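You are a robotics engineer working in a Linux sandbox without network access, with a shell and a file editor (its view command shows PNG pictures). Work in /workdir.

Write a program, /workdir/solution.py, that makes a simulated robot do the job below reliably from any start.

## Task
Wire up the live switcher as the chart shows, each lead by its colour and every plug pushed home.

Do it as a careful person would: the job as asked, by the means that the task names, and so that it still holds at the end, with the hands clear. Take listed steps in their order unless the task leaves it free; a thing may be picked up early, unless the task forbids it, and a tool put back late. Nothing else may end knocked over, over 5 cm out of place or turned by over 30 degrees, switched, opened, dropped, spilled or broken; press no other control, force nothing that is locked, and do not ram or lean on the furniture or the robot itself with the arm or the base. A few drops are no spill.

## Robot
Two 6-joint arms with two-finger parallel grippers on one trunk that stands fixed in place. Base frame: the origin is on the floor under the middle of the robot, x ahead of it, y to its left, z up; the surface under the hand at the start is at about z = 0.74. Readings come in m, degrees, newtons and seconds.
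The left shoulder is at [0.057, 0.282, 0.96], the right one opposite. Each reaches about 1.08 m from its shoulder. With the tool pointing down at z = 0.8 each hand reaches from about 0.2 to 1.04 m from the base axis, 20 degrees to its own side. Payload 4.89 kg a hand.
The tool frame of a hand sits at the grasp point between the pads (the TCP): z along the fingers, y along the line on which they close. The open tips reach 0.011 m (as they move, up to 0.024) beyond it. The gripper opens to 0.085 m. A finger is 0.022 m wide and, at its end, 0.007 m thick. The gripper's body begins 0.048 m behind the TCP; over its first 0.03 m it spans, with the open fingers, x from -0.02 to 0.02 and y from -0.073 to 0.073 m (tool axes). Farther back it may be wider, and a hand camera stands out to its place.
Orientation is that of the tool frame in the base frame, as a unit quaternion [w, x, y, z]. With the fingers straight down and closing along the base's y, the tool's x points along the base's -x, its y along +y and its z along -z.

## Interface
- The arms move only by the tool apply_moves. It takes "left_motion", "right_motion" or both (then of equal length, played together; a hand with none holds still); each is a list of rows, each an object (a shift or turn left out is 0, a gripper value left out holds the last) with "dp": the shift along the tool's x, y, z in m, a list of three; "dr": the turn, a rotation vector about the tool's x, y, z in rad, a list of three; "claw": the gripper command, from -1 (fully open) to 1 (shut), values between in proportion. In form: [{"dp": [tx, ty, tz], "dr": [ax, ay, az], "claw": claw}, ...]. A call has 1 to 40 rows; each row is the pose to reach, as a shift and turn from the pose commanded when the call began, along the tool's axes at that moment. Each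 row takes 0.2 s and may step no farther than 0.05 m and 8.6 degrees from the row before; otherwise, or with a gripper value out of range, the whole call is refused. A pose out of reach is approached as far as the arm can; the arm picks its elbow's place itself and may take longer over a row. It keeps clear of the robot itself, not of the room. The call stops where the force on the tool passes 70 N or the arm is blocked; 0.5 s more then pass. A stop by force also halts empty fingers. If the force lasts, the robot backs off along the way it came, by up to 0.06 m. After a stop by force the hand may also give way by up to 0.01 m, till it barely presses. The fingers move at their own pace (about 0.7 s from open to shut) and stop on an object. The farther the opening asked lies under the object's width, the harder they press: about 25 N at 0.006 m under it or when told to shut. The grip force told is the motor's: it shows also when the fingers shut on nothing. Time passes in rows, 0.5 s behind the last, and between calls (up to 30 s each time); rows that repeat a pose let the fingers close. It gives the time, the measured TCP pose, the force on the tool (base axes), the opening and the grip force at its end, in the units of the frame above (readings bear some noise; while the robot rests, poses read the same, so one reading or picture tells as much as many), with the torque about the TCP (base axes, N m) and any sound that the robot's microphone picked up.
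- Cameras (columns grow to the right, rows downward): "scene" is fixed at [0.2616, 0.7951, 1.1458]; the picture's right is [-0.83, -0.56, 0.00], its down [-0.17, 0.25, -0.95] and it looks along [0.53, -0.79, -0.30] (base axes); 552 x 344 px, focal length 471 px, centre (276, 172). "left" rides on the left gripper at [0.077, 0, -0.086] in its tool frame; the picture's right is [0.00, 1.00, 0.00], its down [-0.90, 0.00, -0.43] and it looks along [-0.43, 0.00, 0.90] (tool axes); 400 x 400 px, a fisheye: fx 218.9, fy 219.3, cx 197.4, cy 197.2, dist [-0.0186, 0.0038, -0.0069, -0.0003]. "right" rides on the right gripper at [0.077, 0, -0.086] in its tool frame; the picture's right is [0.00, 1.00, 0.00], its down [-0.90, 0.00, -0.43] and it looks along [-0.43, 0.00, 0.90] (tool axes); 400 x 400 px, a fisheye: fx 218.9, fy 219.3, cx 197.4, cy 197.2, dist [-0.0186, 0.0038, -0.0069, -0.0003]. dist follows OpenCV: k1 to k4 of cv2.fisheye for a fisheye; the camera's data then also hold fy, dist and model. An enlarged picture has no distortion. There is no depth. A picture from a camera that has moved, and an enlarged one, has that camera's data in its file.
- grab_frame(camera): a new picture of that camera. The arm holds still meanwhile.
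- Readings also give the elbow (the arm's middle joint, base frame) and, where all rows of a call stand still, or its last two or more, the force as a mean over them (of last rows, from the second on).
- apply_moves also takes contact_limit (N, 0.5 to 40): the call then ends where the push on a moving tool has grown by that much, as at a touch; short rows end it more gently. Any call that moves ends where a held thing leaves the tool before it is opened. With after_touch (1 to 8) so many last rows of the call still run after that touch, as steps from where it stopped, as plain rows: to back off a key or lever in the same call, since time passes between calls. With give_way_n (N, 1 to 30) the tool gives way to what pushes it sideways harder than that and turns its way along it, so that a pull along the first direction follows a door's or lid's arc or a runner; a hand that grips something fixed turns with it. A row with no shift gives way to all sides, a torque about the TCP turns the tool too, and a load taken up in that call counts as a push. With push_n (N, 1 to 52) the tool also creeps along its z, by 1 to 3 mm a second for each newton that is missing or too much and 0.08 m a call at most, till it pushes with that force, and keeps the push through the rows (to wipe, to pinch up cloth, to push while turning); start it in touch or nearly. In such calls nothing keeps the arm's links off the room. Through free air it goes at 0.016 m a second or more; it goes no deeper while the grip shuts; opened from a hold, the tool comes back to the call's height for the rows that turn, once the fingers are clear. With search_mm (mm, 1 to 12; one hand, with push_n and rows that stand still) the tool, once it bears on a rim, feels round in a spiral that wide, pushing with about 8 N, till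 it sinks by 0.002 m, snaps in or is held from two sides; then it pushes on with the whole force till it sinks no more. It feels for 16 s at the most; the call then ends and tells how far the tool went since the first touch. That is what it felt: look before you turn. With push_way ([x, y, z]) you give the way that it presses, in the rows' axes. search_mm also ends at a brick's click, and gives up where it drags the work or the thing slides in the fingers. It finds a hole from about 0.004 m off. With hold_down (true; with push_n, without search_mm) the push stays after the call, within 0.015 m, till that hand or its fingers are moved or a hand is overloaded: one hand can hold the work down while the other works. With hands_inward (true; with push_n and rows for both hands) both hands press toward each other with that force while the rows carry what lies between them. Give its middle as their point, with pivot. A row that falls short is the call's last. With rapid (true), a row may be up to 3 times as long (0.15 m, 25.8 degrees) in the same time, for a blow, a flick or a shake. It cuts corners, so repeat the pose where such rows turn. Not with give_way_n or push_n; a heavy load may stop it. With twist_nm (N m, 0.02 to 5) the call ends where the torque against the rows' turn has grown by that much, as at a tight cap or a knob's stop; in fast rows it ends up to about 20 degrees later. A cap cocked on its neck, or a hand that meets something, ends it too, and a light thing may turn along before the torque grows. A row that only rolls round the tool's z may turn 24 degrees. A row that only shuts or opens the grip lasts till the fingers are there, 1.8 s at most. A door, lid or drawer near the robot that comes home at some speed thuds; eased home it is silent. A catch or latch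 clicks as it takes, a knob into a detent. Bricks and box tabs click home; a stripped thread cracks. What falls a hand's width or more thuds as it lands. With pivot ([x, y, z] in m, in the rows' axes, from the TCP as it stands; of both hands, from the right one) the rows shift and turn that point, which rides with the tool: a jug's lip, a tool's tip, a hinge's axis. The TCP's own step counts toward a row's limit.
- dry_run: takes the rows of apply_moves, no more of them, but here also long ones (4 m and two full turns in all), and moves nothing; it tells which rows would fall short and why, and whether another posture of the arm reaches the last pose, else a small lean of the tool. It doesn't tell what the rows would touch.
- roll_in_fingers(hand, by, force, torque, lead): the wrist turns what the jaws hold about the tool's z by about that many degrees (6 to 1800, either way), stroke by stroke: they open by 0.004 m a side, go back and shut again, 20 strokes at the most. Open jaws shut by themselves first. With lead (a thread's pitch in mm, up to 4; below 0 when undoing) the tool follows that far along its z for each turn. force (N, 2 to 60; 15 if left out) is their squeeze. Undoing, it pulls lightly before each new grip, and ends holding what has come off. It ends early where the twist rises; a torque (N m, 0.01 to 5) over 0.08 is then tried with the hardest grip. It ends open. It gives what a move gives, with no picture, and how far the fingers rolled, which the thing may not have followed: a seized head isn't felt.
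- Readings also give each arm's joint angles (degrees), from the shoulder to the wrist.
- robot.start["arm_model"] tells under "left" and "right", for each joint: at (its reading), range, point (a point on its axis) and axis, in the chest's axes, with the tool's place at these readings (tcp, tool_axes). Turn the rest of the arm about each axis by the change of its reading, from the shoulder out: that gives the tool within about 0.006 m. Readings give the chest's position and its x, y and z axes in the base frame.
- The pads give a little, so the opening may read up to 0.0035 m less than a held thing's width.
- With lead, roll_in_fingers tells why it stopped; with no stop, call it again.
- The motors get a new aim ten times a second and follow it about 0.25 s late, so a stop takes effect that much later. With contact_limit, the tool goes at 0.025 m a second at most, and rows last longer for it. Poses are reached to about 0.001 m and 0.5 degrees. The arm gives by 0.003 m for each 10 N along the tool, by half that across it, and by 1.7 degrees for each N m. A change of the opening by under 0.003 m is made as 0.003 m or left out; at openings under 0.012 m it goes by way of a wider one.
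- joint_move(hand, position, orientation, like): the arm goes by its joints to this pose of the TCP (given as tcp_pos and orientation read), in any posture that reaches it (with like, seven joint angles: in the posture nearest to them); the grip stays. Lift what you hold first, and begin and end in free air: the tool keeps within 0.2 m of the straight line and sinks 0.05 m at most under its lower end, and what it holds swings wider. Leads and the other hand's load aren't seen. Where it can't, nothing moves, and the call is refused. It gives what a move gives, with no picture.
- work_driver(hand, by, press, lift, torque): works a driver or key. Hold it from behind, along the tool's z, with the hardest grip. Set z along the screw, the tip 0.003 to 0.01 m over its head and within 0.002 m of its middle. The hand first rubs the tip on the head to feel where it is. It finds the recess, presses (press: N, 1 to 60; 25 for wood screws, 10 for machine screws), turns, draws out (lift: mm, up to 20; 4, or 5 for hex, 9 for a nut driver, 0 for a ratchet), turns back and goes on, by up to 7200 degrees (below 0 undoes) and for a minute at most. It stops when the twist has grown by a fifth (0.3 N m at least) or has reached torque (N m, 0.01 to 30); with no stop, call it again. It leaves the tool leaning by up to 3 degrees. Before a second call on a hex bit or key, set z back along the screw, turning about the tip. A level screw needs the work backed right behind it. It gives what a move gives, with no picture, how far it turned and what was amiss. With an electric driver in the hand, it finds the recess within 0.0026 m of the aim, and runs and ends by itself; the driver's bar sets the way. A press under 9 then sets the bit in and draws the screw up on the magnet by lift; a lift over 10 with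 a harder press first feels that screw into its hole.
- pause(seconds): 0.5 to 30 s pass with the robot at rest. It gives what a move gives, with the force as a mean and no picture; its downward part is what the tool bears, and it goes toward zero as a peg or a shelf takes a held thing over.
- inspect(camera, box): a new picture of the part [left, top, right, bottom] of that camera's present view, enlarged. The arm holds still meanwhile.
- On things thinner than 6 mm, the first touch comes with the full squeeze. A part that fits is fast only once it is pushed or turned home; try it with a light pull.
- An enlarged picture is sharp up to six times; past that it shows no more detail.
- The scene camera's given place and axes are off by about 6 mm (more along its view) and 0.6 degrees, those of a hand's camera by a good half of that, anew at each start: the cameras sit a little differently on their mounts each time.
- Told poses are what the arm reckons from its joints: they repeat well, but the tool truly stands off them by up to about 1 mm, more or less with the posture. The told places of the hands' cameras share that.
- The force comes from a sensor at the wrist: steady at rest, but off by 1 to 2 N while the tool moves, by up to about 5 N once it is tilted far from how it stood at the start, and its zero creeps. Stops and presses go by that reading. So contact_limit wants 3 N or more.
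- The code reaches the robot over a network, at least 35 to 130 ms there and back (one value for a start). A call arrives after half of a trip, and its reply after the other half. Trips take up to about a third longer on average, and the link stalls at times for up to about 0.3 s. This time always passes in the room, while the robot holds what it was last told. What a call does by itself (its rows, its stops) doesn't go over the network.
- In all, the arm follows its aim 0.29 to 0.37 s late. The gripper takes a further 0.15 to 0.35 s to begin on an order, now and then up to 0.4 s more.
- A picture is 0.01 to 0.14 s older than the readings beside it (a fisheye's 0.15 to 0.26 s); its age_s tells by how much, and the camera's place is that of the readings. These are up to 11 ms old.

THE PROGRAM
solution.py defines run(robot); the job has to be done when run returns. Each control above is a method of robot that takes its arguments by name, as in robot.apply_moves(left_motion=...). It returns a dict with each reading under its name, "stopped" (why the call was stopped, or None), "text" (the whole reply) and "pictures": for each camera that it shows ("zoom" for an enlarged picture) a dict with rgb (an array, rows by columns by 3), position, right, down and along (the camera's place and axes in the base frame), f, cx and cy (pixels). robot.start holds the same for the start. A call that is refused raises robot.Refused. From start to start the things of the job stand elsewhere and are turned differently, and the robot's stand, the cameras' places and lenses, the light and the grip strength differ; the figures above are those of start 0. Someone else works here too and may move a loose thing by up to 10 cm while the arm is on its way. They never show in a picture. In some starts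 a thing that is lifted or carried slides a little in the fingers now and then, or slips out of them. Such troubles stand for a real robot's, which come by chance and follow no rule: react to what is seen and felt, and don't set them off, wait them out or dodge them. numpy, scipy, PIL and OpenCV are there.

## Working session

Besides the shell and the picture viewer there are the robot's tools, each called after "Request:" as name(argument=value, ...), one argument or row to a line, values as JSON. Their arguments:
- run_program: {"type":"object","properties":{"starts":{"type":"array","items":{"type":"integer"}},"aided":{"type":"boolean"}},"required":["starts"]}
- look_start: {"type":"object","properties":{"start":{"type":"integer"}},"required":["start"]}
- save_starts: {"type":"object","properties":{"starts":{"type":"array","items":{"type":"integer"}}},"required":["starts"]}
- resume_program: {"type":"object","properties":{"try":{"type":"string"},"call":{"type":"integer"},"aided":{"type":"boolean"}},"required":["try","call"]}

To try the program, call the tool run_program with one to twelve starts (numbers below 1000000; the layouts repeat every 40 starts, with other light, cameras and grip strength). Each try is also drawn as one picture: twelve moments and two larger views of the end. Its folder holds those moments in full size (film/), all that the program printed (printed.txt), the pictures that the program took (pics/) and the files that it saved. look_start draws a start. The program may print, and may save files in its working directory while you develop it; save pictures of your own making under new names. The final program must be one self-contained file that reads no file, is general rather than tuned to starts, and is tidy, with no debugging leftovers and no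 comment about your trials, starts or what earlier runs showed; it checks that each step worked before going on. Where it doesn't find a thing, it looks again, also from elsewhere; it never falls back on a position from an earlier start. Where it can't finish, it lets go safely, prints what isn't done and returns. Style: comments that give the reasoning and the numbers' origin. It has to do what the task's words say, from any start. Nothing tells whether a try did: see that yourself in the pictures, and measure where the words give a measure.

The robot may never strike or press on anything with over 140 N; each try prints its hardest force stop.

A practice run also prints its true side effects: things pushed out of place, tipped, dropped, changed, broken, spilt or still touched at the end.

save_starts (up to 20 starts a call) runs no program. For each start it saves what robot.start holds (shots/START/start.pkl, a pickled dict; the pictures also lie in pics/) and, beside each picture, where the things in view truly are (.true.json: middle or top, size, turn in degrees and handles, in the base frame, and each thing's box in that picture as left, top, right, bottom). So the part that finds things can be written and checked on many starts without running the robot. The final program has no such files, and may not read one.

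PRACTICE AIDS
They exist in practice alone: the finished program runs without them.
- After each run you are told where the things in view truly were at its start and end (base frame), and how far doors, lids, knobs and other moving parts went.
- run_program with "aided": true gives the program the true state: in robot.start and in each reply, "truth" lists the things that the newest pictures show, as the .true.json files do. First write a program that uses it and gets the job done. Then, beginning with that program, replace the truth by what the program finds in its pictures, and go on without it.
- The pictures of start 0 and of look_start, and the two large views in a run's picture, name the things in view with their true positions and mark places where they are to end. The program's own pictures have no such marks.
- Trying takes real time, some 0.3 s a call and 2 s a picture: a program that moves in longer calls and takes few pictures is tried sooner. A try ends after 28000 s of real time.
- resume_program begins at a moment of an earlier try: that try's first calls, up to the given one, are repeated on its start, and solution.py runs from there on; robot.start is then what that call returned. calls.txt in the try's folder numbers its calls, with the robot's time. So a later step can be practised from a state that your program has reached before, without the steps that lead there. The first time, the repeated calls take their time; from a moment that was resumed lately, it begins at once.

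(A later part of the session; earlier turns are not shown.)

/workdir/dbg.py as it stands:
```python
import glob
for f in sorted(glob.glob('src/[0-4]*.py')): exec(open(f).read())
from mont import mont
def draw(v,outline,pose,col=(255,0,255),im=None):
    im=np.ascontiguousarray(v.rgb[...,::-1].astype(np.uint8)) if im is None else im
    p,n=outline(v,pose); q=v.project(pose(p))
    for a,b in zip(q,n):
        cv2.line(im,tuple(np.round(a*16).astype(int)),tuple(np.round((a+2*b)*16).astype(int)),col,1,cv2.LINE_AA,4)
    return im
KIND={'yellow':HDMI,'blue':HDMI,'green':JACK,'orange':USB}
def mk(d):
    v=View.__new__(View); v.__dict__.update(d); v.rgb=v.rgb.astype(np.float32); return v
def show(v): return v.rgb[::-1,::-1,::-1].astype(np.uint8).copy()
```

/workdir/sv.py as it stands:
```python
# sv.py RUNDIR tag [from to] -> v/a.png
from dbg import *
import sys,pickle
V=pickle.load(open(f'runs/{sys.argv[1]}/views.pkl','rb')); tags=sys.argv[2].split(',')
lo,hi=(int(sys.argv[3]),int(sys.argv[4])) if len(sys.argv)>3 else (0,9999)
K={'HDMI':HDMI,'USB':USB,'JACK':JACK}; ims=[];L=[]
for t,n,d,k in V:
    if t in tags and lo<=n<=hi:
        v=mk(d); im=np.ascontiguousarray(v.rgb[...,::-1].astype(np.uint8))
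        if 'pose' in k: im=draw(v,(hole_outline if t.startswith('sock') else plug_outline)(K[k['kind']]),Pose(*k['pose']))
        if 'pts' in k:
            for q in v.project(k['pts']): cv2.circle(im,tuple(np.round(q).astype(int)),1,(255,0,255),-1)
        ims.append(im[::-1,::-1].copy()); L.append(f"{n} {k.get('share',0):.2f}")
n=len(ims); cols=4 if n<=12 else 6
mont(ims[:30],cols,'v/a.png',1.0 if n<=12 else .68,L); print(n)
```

View /workdir/runs/022_start15/film.png

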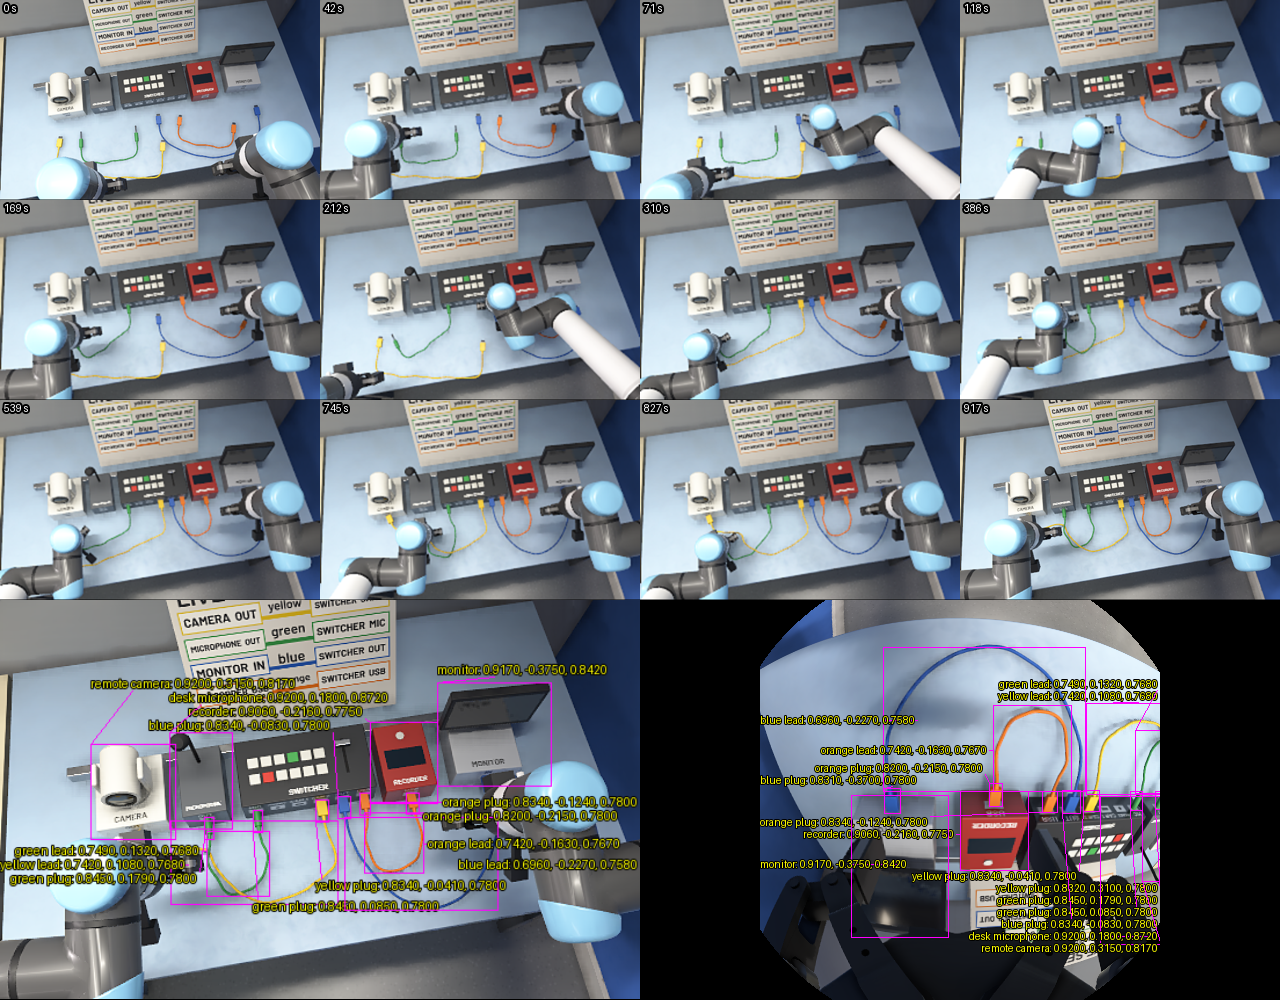

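```bash
cd /workdir && grep -n "pop" runs/022_*/log.txt | cut -c1-260; grep -v "held\|socket 0\|socket 1\|touch" runs/022_start15/log.txt | sed -n '/^\[214/,/^\[419/p' | cut -c1-170; python3 sv.py 022_start15 check; grep -h "check" runs/02[012]*/log.txt | awk '{gsub(/[][]/," "); if ($7>2.5||$7<-2.5||$5<0.8) print}'
```

```text
runs/022_start8/log.txt:142:[456 t=790]   call {'contact_limit': 8} [0.7872, -0.0533, 0.83] [1.0, 0.3, 0.6] None ['heard: pop']
[214 t=344]   call {'push_n': 32} [0.8212, 0.1794, 0.7986] [-24.4, 4.4, 4.4] None []
[214 t=344]   MISSED MICROPHONE OUT (0.8726 0.1798 0.7800) [19.9 -0.3  0. ] 1.5deg
[225 t=363]   call {'push_n': 20} [0.8043, 0.1797, 0.7996] [-19.9, 2.2, 4.7] None []
[226 t=366]   call {'push_n': 26} [0.8048, 0.1796, 0.7996] [-25.7, 1.6, 4.8] None []
[227 t=369]   call {'push_n': 32} [0.8095, 0.1796, 0.7958] [-26.7, 2.1, -0.1] None []
[227 t=369]   MISSED MICROPHONE OUT (0.8573 0.1793 0.7800) [ 8.6 -0.3 -3.5] 1.9deg
[243 t=398]   call {'push_n': 20} [0.8088, 0.1794, 0.7998] [-19.1, 2.8, -0.3] None []
[244 t=401]   call {'push_n': 26} [0.8118, 0.1793, 0.7974] [-23.0, 3.5, -4.2] None []
[245 t=404]   call {'push_n': 32} [0.8308, 0.1787, 0.7999] [-11.7, 1.4, -2.0] None []
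[245 t=404]   MISSED MICROPHONE OUT (0.8806 0.1785 0.7800) [24.6 -1.  -1.5] 0.6deg
[253 t=413] TROUBLE the green plug is no longer between the fingers
[267 t=429] survey y 0.757 0.357 11; o 0.713 -0.344 -40; g 0.738 0.312 45; b 0.758 -0.414 3
[267 t=429] CHOOSE orange RECORDER USB (0.7131 -0.3439 0.7453) y-39.7 p1.1 r0.5
[273 t=446]   pinched right 2.3 above, gap 0.0173 (0.7066 -0.3397 0.7676) y140.3 p15.0 r179.8
[283 t=468]   call {'push_n': 20} [0.8163, -0.2151, 0.8028] [-15.5, 1.8, 4.6] None ['heard: snap']
[283 t=468]   PLUGGED RECORDER USB (0.8377 -0.2152 0.7800) [ 8.3 -0.1  1.3] 0.7deg
[293 t=479] survey y 0.756 0.357 11; g 0.738 0.312 45; b 0.758 -0.414 3
[293 t=479] CHOOSE green MICROPHONE OUT (0.7376 0.3124 0.7461) y44.5 p-0.8 r-0.0
[300 t=496]   pinched left 1.7 above, gap 0.0141 (0.7338 0.3079 0.7670) y-134.9 p14.9 r180.0
[301 t=506]   call {'contact_limit': 6} [0.7981, 0.1789, 0.8261] [0.0, 1.1, -1.1] stopped in row 28 (left hand): the force on the tool changed by as much as was asked; th
[301 t=506] TROUBLE the left hand was stopped in row 28 (left hand): the force on the tool changed by as much as was asked
[314 t=522] survey y 0.757 0.356 11; g 0.771 0.314 35; b 0.758 -0.414 3
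[314 t=522] CHOOSE green MICROPHONE OUT (0.7709 0.3136 0.7461) y34.6 p-1.3 r-0.0
[314 t=522] PULL CLEAR
[325 t=545]   pinched left 1.8 above, gap 0.004 (0.7315 0.2857 0.7671) y-140.1 p15.0 r179.7
[338 t=567] survey y 0.757 0.356 13; g 0.774 0.285 18; b 0.758 -0.414 3
[338 t=567] CHOOSE blue MONITOR IN (0.7580 -0.4139 0.7454) y3.1 p-0.3 r-0.2
[345 t=583]   pinched right 2.0 above, gap 0.0199 (0.7479 -0.4128 0.7673) y-176.4 p14.9 r-179.9
[357 t=608]   call {'push_n': 20} [0.8257, -0.3694, 0.8013] [-15.8, 3.1, 0.9] None ['heard: snap']
[357 t=608]   PLUGGED MONITOR IN (0.8479 -0.3707 0.7800) [10.3 -0.2 -0.1] 0.9deg
[364 t=619] survey y 0.757 0.356 13; g 0.774 0.285 18
[364 t=619] CHOOSE green MICROPHONE OUT (0.7742 0.2848 0.7464) y18.4 p-1.1 r-0.0
[371 t=634]   pinched left 1.9 above, gap 0.0141 (0.7684 0.2834 0.7672) y-161.3 p15.0 r-179.9
[372 t=643]   call {'contact_limit': 6} [0.7987, 0.178, 0.8251] [-0.2, 1.6, -0.6] stopped in row 25 (left hand): the force on the tool changed by as much as was asked; th
[372 t=643] TROUBLE the left hand was stopped in row 25 (left hand): the force on the tool changed by as much as was asked
[381 t=660] survey y 0.756 0.356 15; g 0.740 0.309 41
[381 t=660] CHOOSE yellow CAMERA OUT (0.7565 0.3565 0.7451) y14.6 p1.4 r0.5
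[387 t=674]   pinched left 1.3 above, gap 0.0199 (0.7510 0.3555 0.7666) y-165.7 p14.9 r-179.9
[398 t=699]   call {'push_n': 20} [0.829, 0.3144, 0.8005] [-16.3, 1.7, 4.1] None ['heard: snap']
[398 t=699]   PLUGGED CAMERA OUT (0.8517 0.3143 0.7800) [ 9.9 -0.3  0.5] 0.9deg
[404 t=709] survey g 0.742 0.307 39
[404 t=709] CHOOSE green MICROPHONE OUT (0.7420 0.3070 0.7469) y38.5 p-0.6 r0.0
[411 t=724]   pinched left 1.5 above, gap 0.0141 (0.7375 0.3027 0.7668) y-140.9 p14.8 r179.8
[419 t=741] TROUBLE the socket MICROPHONE OUT isn't where it was
9
 417 t=708    check orange 0.00  0. 0. 0. 
 420 t=711    check orange 0.00  0. 0. 0. 
 487 t=875    check yellow 0.47  -6.7 -5.1  4.6 
 489 t=878    check yellow 0.99  -2.3 -5.3 -1.7 
 758 t=1512    check yellow 0.92  -5.3 -6.3  0.2 
 772 t=1542    check orange 0.96  -2.4 -2.9  0.6 
 776 t=1551    check green 0.96  -9.4 -3.2 -1.2 
 462 t=800    check yellow 0.00  0. 0. 0. 
 464 t=803    check yellow 0.00  0. 0. 0. 
```

View /workdir/v/a.png

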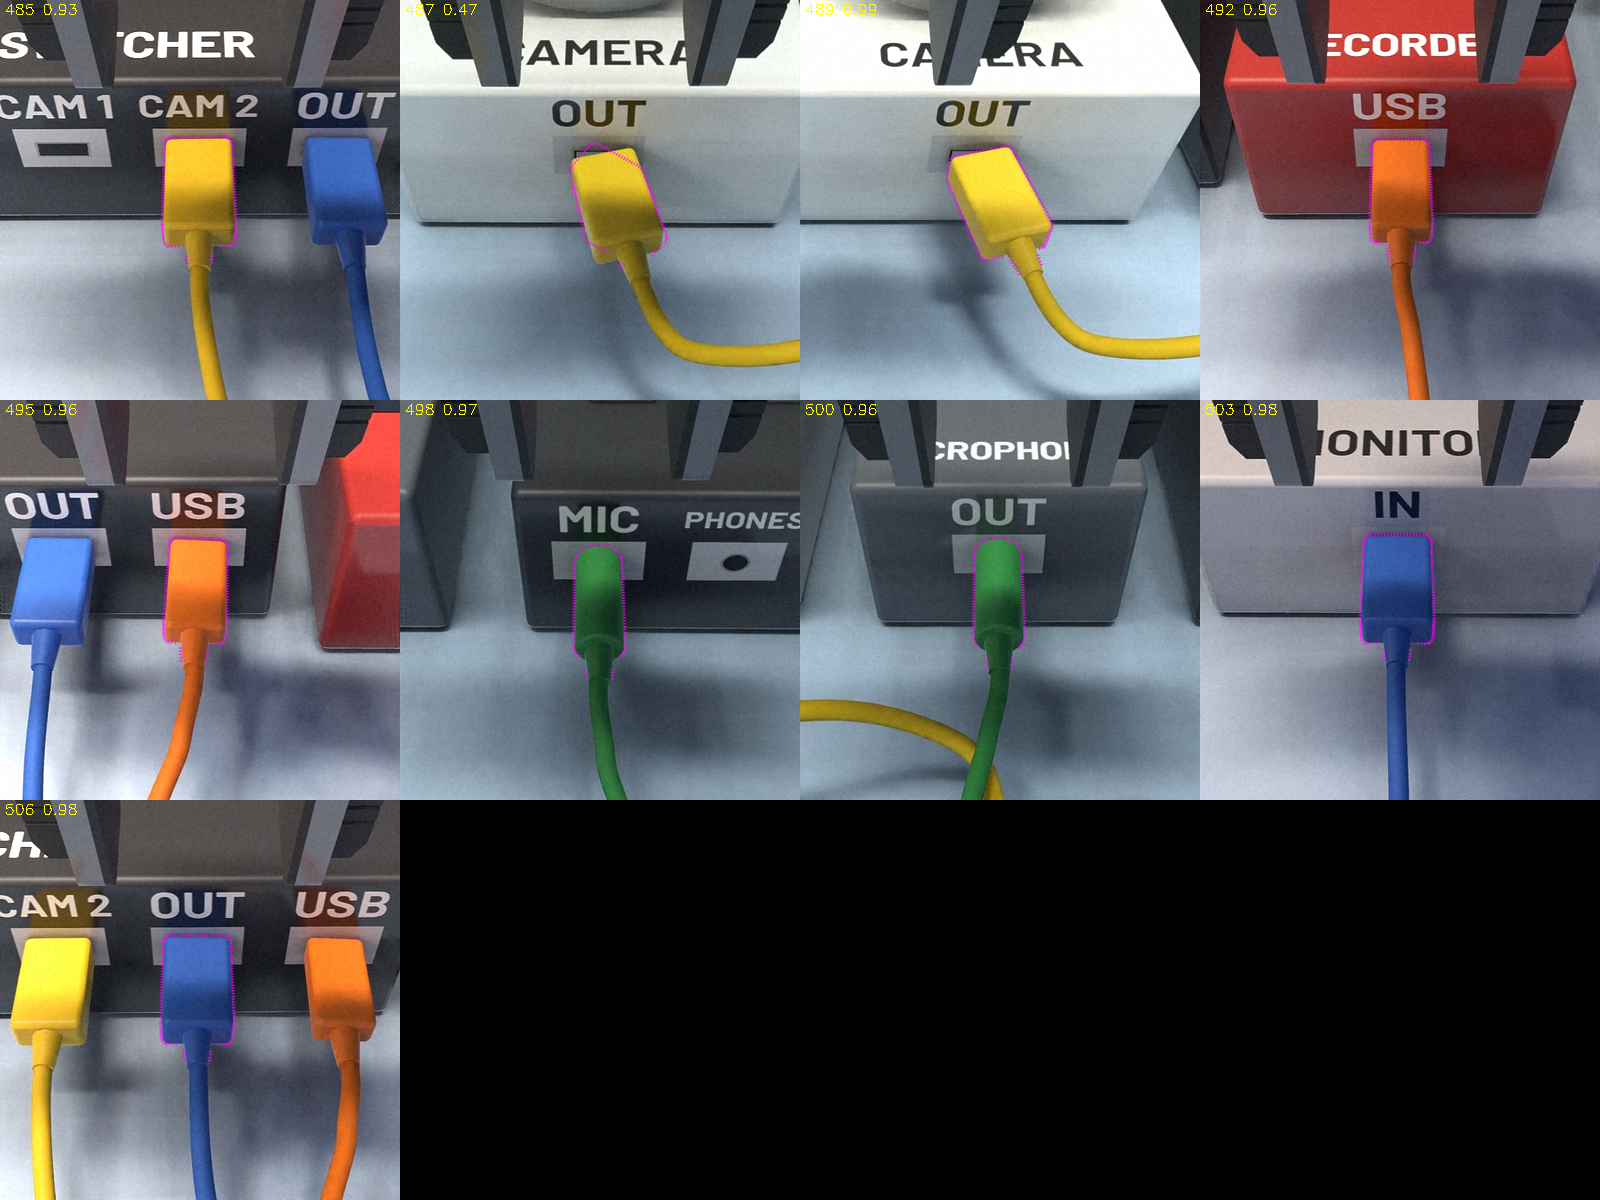

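```bash
cd /workdir && grep -v "held\|socket 0\|socket 1\|touch\|push_n" runs/022_start8/log.txt | sed -n '/^\[14[0-9]/,/^\[52[0-9]/p' | cut -c1-170; python3 sv.py 022_start8 survey 100 480
```

```text
[145 t=226]   pinched left 5.8 above, gap 0.0144 (0.7586 0.0714 0.7711) y161.9 p15.2 r-179.7
[165 t=264]   MISSED SWITCHER MIC (0.9366 0.0353 0.7800) [37.3  0.5  0.8] 0.6deg
[168 t=268] TROUBLE the green plug is no longer between the fingers
[182 t=286] survey y 0.857 0.338 28; o 0.808 -0.388 -17; g 0.749 0.035 -8, 0.815 0.199 -35; b 0.743 -0.481 3
[182 t=286] CHOOSE green SWITCHER MIC (0.7493 0.0351 0.7464) y-8.1 p-0.9 r0.1
[189 t=303]   pinched left 1.6 above, gap 0.014 (0.7414 0.0375 0.7669) y171.3 p15.1 r179.9
[190 t=311]   call {'contact_limit': 6} [0.8482, 0.0352, 0.8308] [-0.1, -0.4, 0.6] stopped in row 21 (left hand): the force on the tool changed by as much as was asked; t
[190 t=311] TROUBLE the left hand was stopped in row 21 (left hand): the force on the tool changed by as much as was asked
[204 t=330] survey y 0.857 0.338 28; o 0.808 -0.388 -17; g 0.762 0.033 1, 0.818 0.207 -21; b 0.743 -0.481 3
[204 t=330] CHOOSE green SWITCHER MIC (0.7625 0.0335 0.7462) y0.9 p-1.1 r0.1
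[204 t=330] PULL CLEAR
[215 t=354]   pinched left 3.6 above, gap 0.0036 (0.7245 0.0344 0.7689) y-179.9 p15.2 r179.8
[230 t=377] survey y 0.863 0.342 29; o 0.808 -0.388 -17; g 0.797 0.044 12, 0.805 0.208 -23; b 0.743 -0.481 3
[230 t=377] CHOOSE green SWITCHER MIC (0.7967 0.0438 0.7463) y11.6 p0.4 r0.0
[237 t=395]   pinched left 1.4 above, gap 0.014 (0.7892 0.0441 0.7667) y-170.1 p15.3 r-179.9
[238 t=401]   call {'contact_limit': 6} [0.8477, 0.0347, 0.8296] [-0.9, 0.1, 0.2] stopped in row 17 (left hand): the force on the tool changed by as much as was asked; th
[238 t=401] TROUBLE the left hand was stopped in row 17 (left hand): the force on the tool changed by as much as was asked
[252 t=420] survey y 0.863 0.342 29; o 0.808 -0.388 -17; g 0.763 0.033 -0, 0.804 0.210 -23; b 0.743 -0.481 3
[252 t=420] CHOOSE green SWITCHER MIC (0.7625 0.0331 0.7472) y-0.1 p-0.8 r-0.1
[258 t=437]   pinched left 1.7 above, gap 0.014 (0.7549 0.0348 0.7670) y-179.4 p14.9 r-179.9
[259 t=445]   call {'contact_limit': 6} [0.8545, 0.0351, 0.828] [0.1, -0.5, -0.1] stopped in row 21 (left hand): the force on the tool changed by as much as was asked; th
[259 t=445] TROUBLE the left hand was stopped in row 21 (left hand): the force on the tool changed by as much as was asked
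[272 t=464] survey y 0.863 0.342 28; o 0.808 -0.388 -17; g 0.762 0.033 -0, 0.803 0.217 -18; b 0.743 -0.481 3
[272 t=464] CHOOSE green SWITCHER MIC (0.7620 0.0328 0.7471) y-0.4 p-0.7 r-0.0
[272 t=464] PULL CLEAR
[283 t=487]   pinched left 1.8 above, gap 0.0072 (0.7250 0.0353 0.7671) y-180.0 p15.1 r-179.9
[297 t=506] survey y 0.863 0.343 28; o 0.808 -0.388 -17; g 0.849 0.049 20, 0.805 0.221 -7; b 0.743 -0.481 3
[297 t=506] CHOOSE green SWITCHER MIC (0.8488 0.0487 0.7465) y20.0 p2.4 r0.1
[303 t=524]   pinched left 1.6 above, gap 0.014 (0.8412 0.0479 0.7669) y-163.2 p14.8 r180.0
[304 t=532]   call {'contact_limit': 6} [0.8475, 0.035, 0.8293] [-2.2, 0.1, 1.1] stopped in row 22 (left hand): the force on the tool changed by as much as was asked; the
[304 t=532] TROUBLE the left hand was stopped in row 22 (left hand): the force on the tool changed by as much as was asked
[317 t=551] survey y 0.863 0.342 28; o 0.808 -0.388 -17; g 0.763 0.033 -0, 0.804 0.218 -16; b 0.743 -0.481 3
[317 t=551] CHOOSE green MICROPHONE OUT (0.8037 0.2179 0.7459) y-15.8 p-0.6 r-0.0
[324 t=568]   pinched left 1.5 above, gap 0.014 (0.7975 0.2200 0.7668) y164.5 p15.0 r179.9
[338 t=600]   MISSED MICROPHONE OUT (0.9120 0.1208 0.7800) [39.9 -0.  -0.3] 1.6deg
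[359 t=635]   MISSED MICROPHONE OUT (0.8993 0.1201 0.7800) [ 3.8 -0.5 -0.2] 1.2deg
[377 t=667]   MISSED MICROPHONE OUT (0.9208 0.1218 0.7800) [19.   0.5 -1.1] 1.7deg
[385 t=676] TROUBLE the socket MICROPHONE OUT isn't where it was
[408 t=703] sockets MICROPHONE OUT 0.892 0.121 3; sw PHONES 0.899 -0.007 1; CAMERA OUT 0.893 0.262 1; sw MIC 0.898 0.035 1; sw CAM 2 0.901 -0.091 0; sw OUT 0.901 -0.133 0
[418 t=710] survey y 0.864 0.343 23; o 0.808 -0.388 -17; g 0.814 -0.092 2, 0.810 0.112 1; b 0.743 -0.482 2
[418 t=710] CHOOSE orange RECORDER USB (0.8079 -0.3876 0.7441) y-17.5 p1.4 r-0.6
[424 t=727]   pinched right 1.3 above, gap 0.0168 (0.8008 -0.3863 0.7666) y162.6 p15.0 r179.7
[433 t=749]   PLUGGED RECORDER USB (0.9007 -0.2669 0.7800) [13.4  0.8  0.1] 0.5deg
[444 t=759] survey y 0.864 0.343 23; g 0.814 -0.092 1, 0.810 0.112 1; b 0.743 -0.482 2
[444 t=759] CHOOSE green SWITCHER MIC (0.8136 -0.0917 0.7474) y1.3 p0.3 r0.0
[454 t=782]   pinched right 1.6 above, gap 0.014 (0.8065 -0.0904 0.7669) y-178.7 p15.1 r-179.8
[455 t=788]   call {'contact_limit': 6} [0.8099, -0.0536, 0.8293] [1.1, -0.4, -1.5] stopped in row 13 (right hand): the force on the tool changed by as much as was asked;
[455 t=788] TROUBLE the right hand was stopped in row 13 (right hand): the force on the tool changed by as much as was asked
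[456 t=790]   call {'contact_limit': 8} [0.7872, -0.0533, 0.83] [1.0, 0.3, 0.6] None ['heard: pop']
[462 t=800]   check yellow 0.00 [0. 0. 0.]
[464 t=803]   check yellow 0.00 [0. 0. 0.]
[466 t=807]   check orange 0.93 [ 0.9  0.4 -0.3]
[468 t=810]   check orange 0.98 [ 0.1  1.3 -0. ]
[470 t=813]   check blue 0.97 [ 1.   1.  -0.7]
[481 t=821] survey y 0.867 0.340 5, 0.876 -0.074 -2; g 0.794 -0.056 3, 0.801 0.129 -16; b 0.743 -0.482 3
[481 t=821] CHOOSE yellow SWITCHER CAM 2 (0.8762 -0.0741 0.7459) y-2.2 p3.8 r1.5
[489 t=843]   pinched right 1.0 above, gap 0.02 (0.8690 -0.0700 0.7663) y174.5 p14.9 r179.7
[498 t=863]   PLUGGED SWITCHER CAM 2 (0.9024 -0.0909 0.7800) [10.   0.  -0.3] 0.7deg
[510 t=879] survey y 0.866 0.337 19; g 0.797 0.124 -16, 0.794 -0.056 6; b 0.743 -0.482 2
[510 t=879] CHOOSE green MICROPHONE OUT (0.7970 0.1237 0.7460) y-16.4 p-0.2 r-0.0
[517 t=895]   pinched left 1.6 above, gap 0.014 (0.7896 0.1272 0.7669) y163.4 p15.2 r179.9
[530 t=924]   PLUGGED MICROPHONE OUT (0.9014 0.1230 0.7800) [34.9  1.2  0.3] 1.6deg
[540 t=934] survey y 0.867 0.337 19; g 0.801 -0.094 -20; b 0.743 -0.482 3
[540 t=934] CHOOSE green SWITCHER MIC (0.8006 -0.0944 0.7475) y-19.8 p0.4 r-0.0
[540 t=934] PULL CLEAR
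[551 t=961]   pinched right 2.0 above, gap 0.004 (0.7587 -0.0773 0.7673) y150.2 p15.2 r179.8
[563 t=988] survey y 0.867 0.337 18; g 0.786 0.014 34; b 0.743 -0.482 3
[563 t=988] CHOOSE green SWITCHER MIC (0.7863 0.0142 0.7480) y34.4 p0.4 r-0.0
[570 t=1005]   pinched left 1.8 above, gap 0.014 (0.7796 0.0119 0.7671) y-151.9 p14.9 r180.0
[586 t=1036]   PLUGGED SWITCHER MIC (0.9023 0.0339 0.7800) [29.8 -0.6  1.1] 1.0deg
[595 t=1047] survey y 0.881 0.343 24; b 0.743 -0.482 3
[595 t=1047] CHOOSE blue MONITOR IN (0.7430 -0.4816 0.7446) y2.9 p-0.5 r2.0
[601 t=1063]   pinched right 1.3 above, gap 0.02 (0.7343 -0.4821 0.7666) y-177.2 p14.9 r179.9
[610 t=1084]   PLUGGED MONITOR IN (0.9007 -0.4203 0.7800) [ 9.7 -0.1  0.4] 0.9deg
[617 t=1094] survey y 0.881 0.343 24
[617 t=1094] CHOOSE yellow CAMERA OUT (0.8812 0.3431 0.7450) y24.1 p1.8 r0.8
[617 t=1094] PULL CLEAR
[628 t=1115]   pinched left 1.9 above, gap 0.004 (0.8393 0.3249 0.7672) y-159.9 p14.7 r179.9
[638 t=1136] survey y 0.808 0.259 -13
[638 t=1136] CHOOSE yellow CAMERA OUT (0.8076 0.2587 0.7444) y-13.0 p1.4 r1.3
[644 t=1150]   pinched left 1.0 above, gap 0.02 (0.8015 0.2607 0.7663) y166.4 p14.8 r-179.8
[656 t=1172]   PLUGGED CAMERA OUT (0.9005 0.2640 0.7800) [ 9.6 -0.3  0.4] 0.6deg
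[661 t=1181]   check yellow 0.97 [-0.4  0.4 -0.6]
[663 t=1184]   check yellow 0.97 [ 0.1  0.1 -1.6]
[666 t=1187]   check orange 0.92 [ 0.9  0.5 -0.4]
[668 t=1190]   check orange 0.97 [ 0.   1.3 -0.1]
[673 t=1200]   check green 0.94 [-1.8  0.  -0.5]
[675 t=1203]   check green 0.95 [-1.8  0.9 -0.6]
[679 t=1210]   check blue 0.98 [0.7 1.  0.1]
[683 t=1217]   check blue 0.97 [ 1.1  1.  -0.6]
[685 t=1226] cpu 100
26
```

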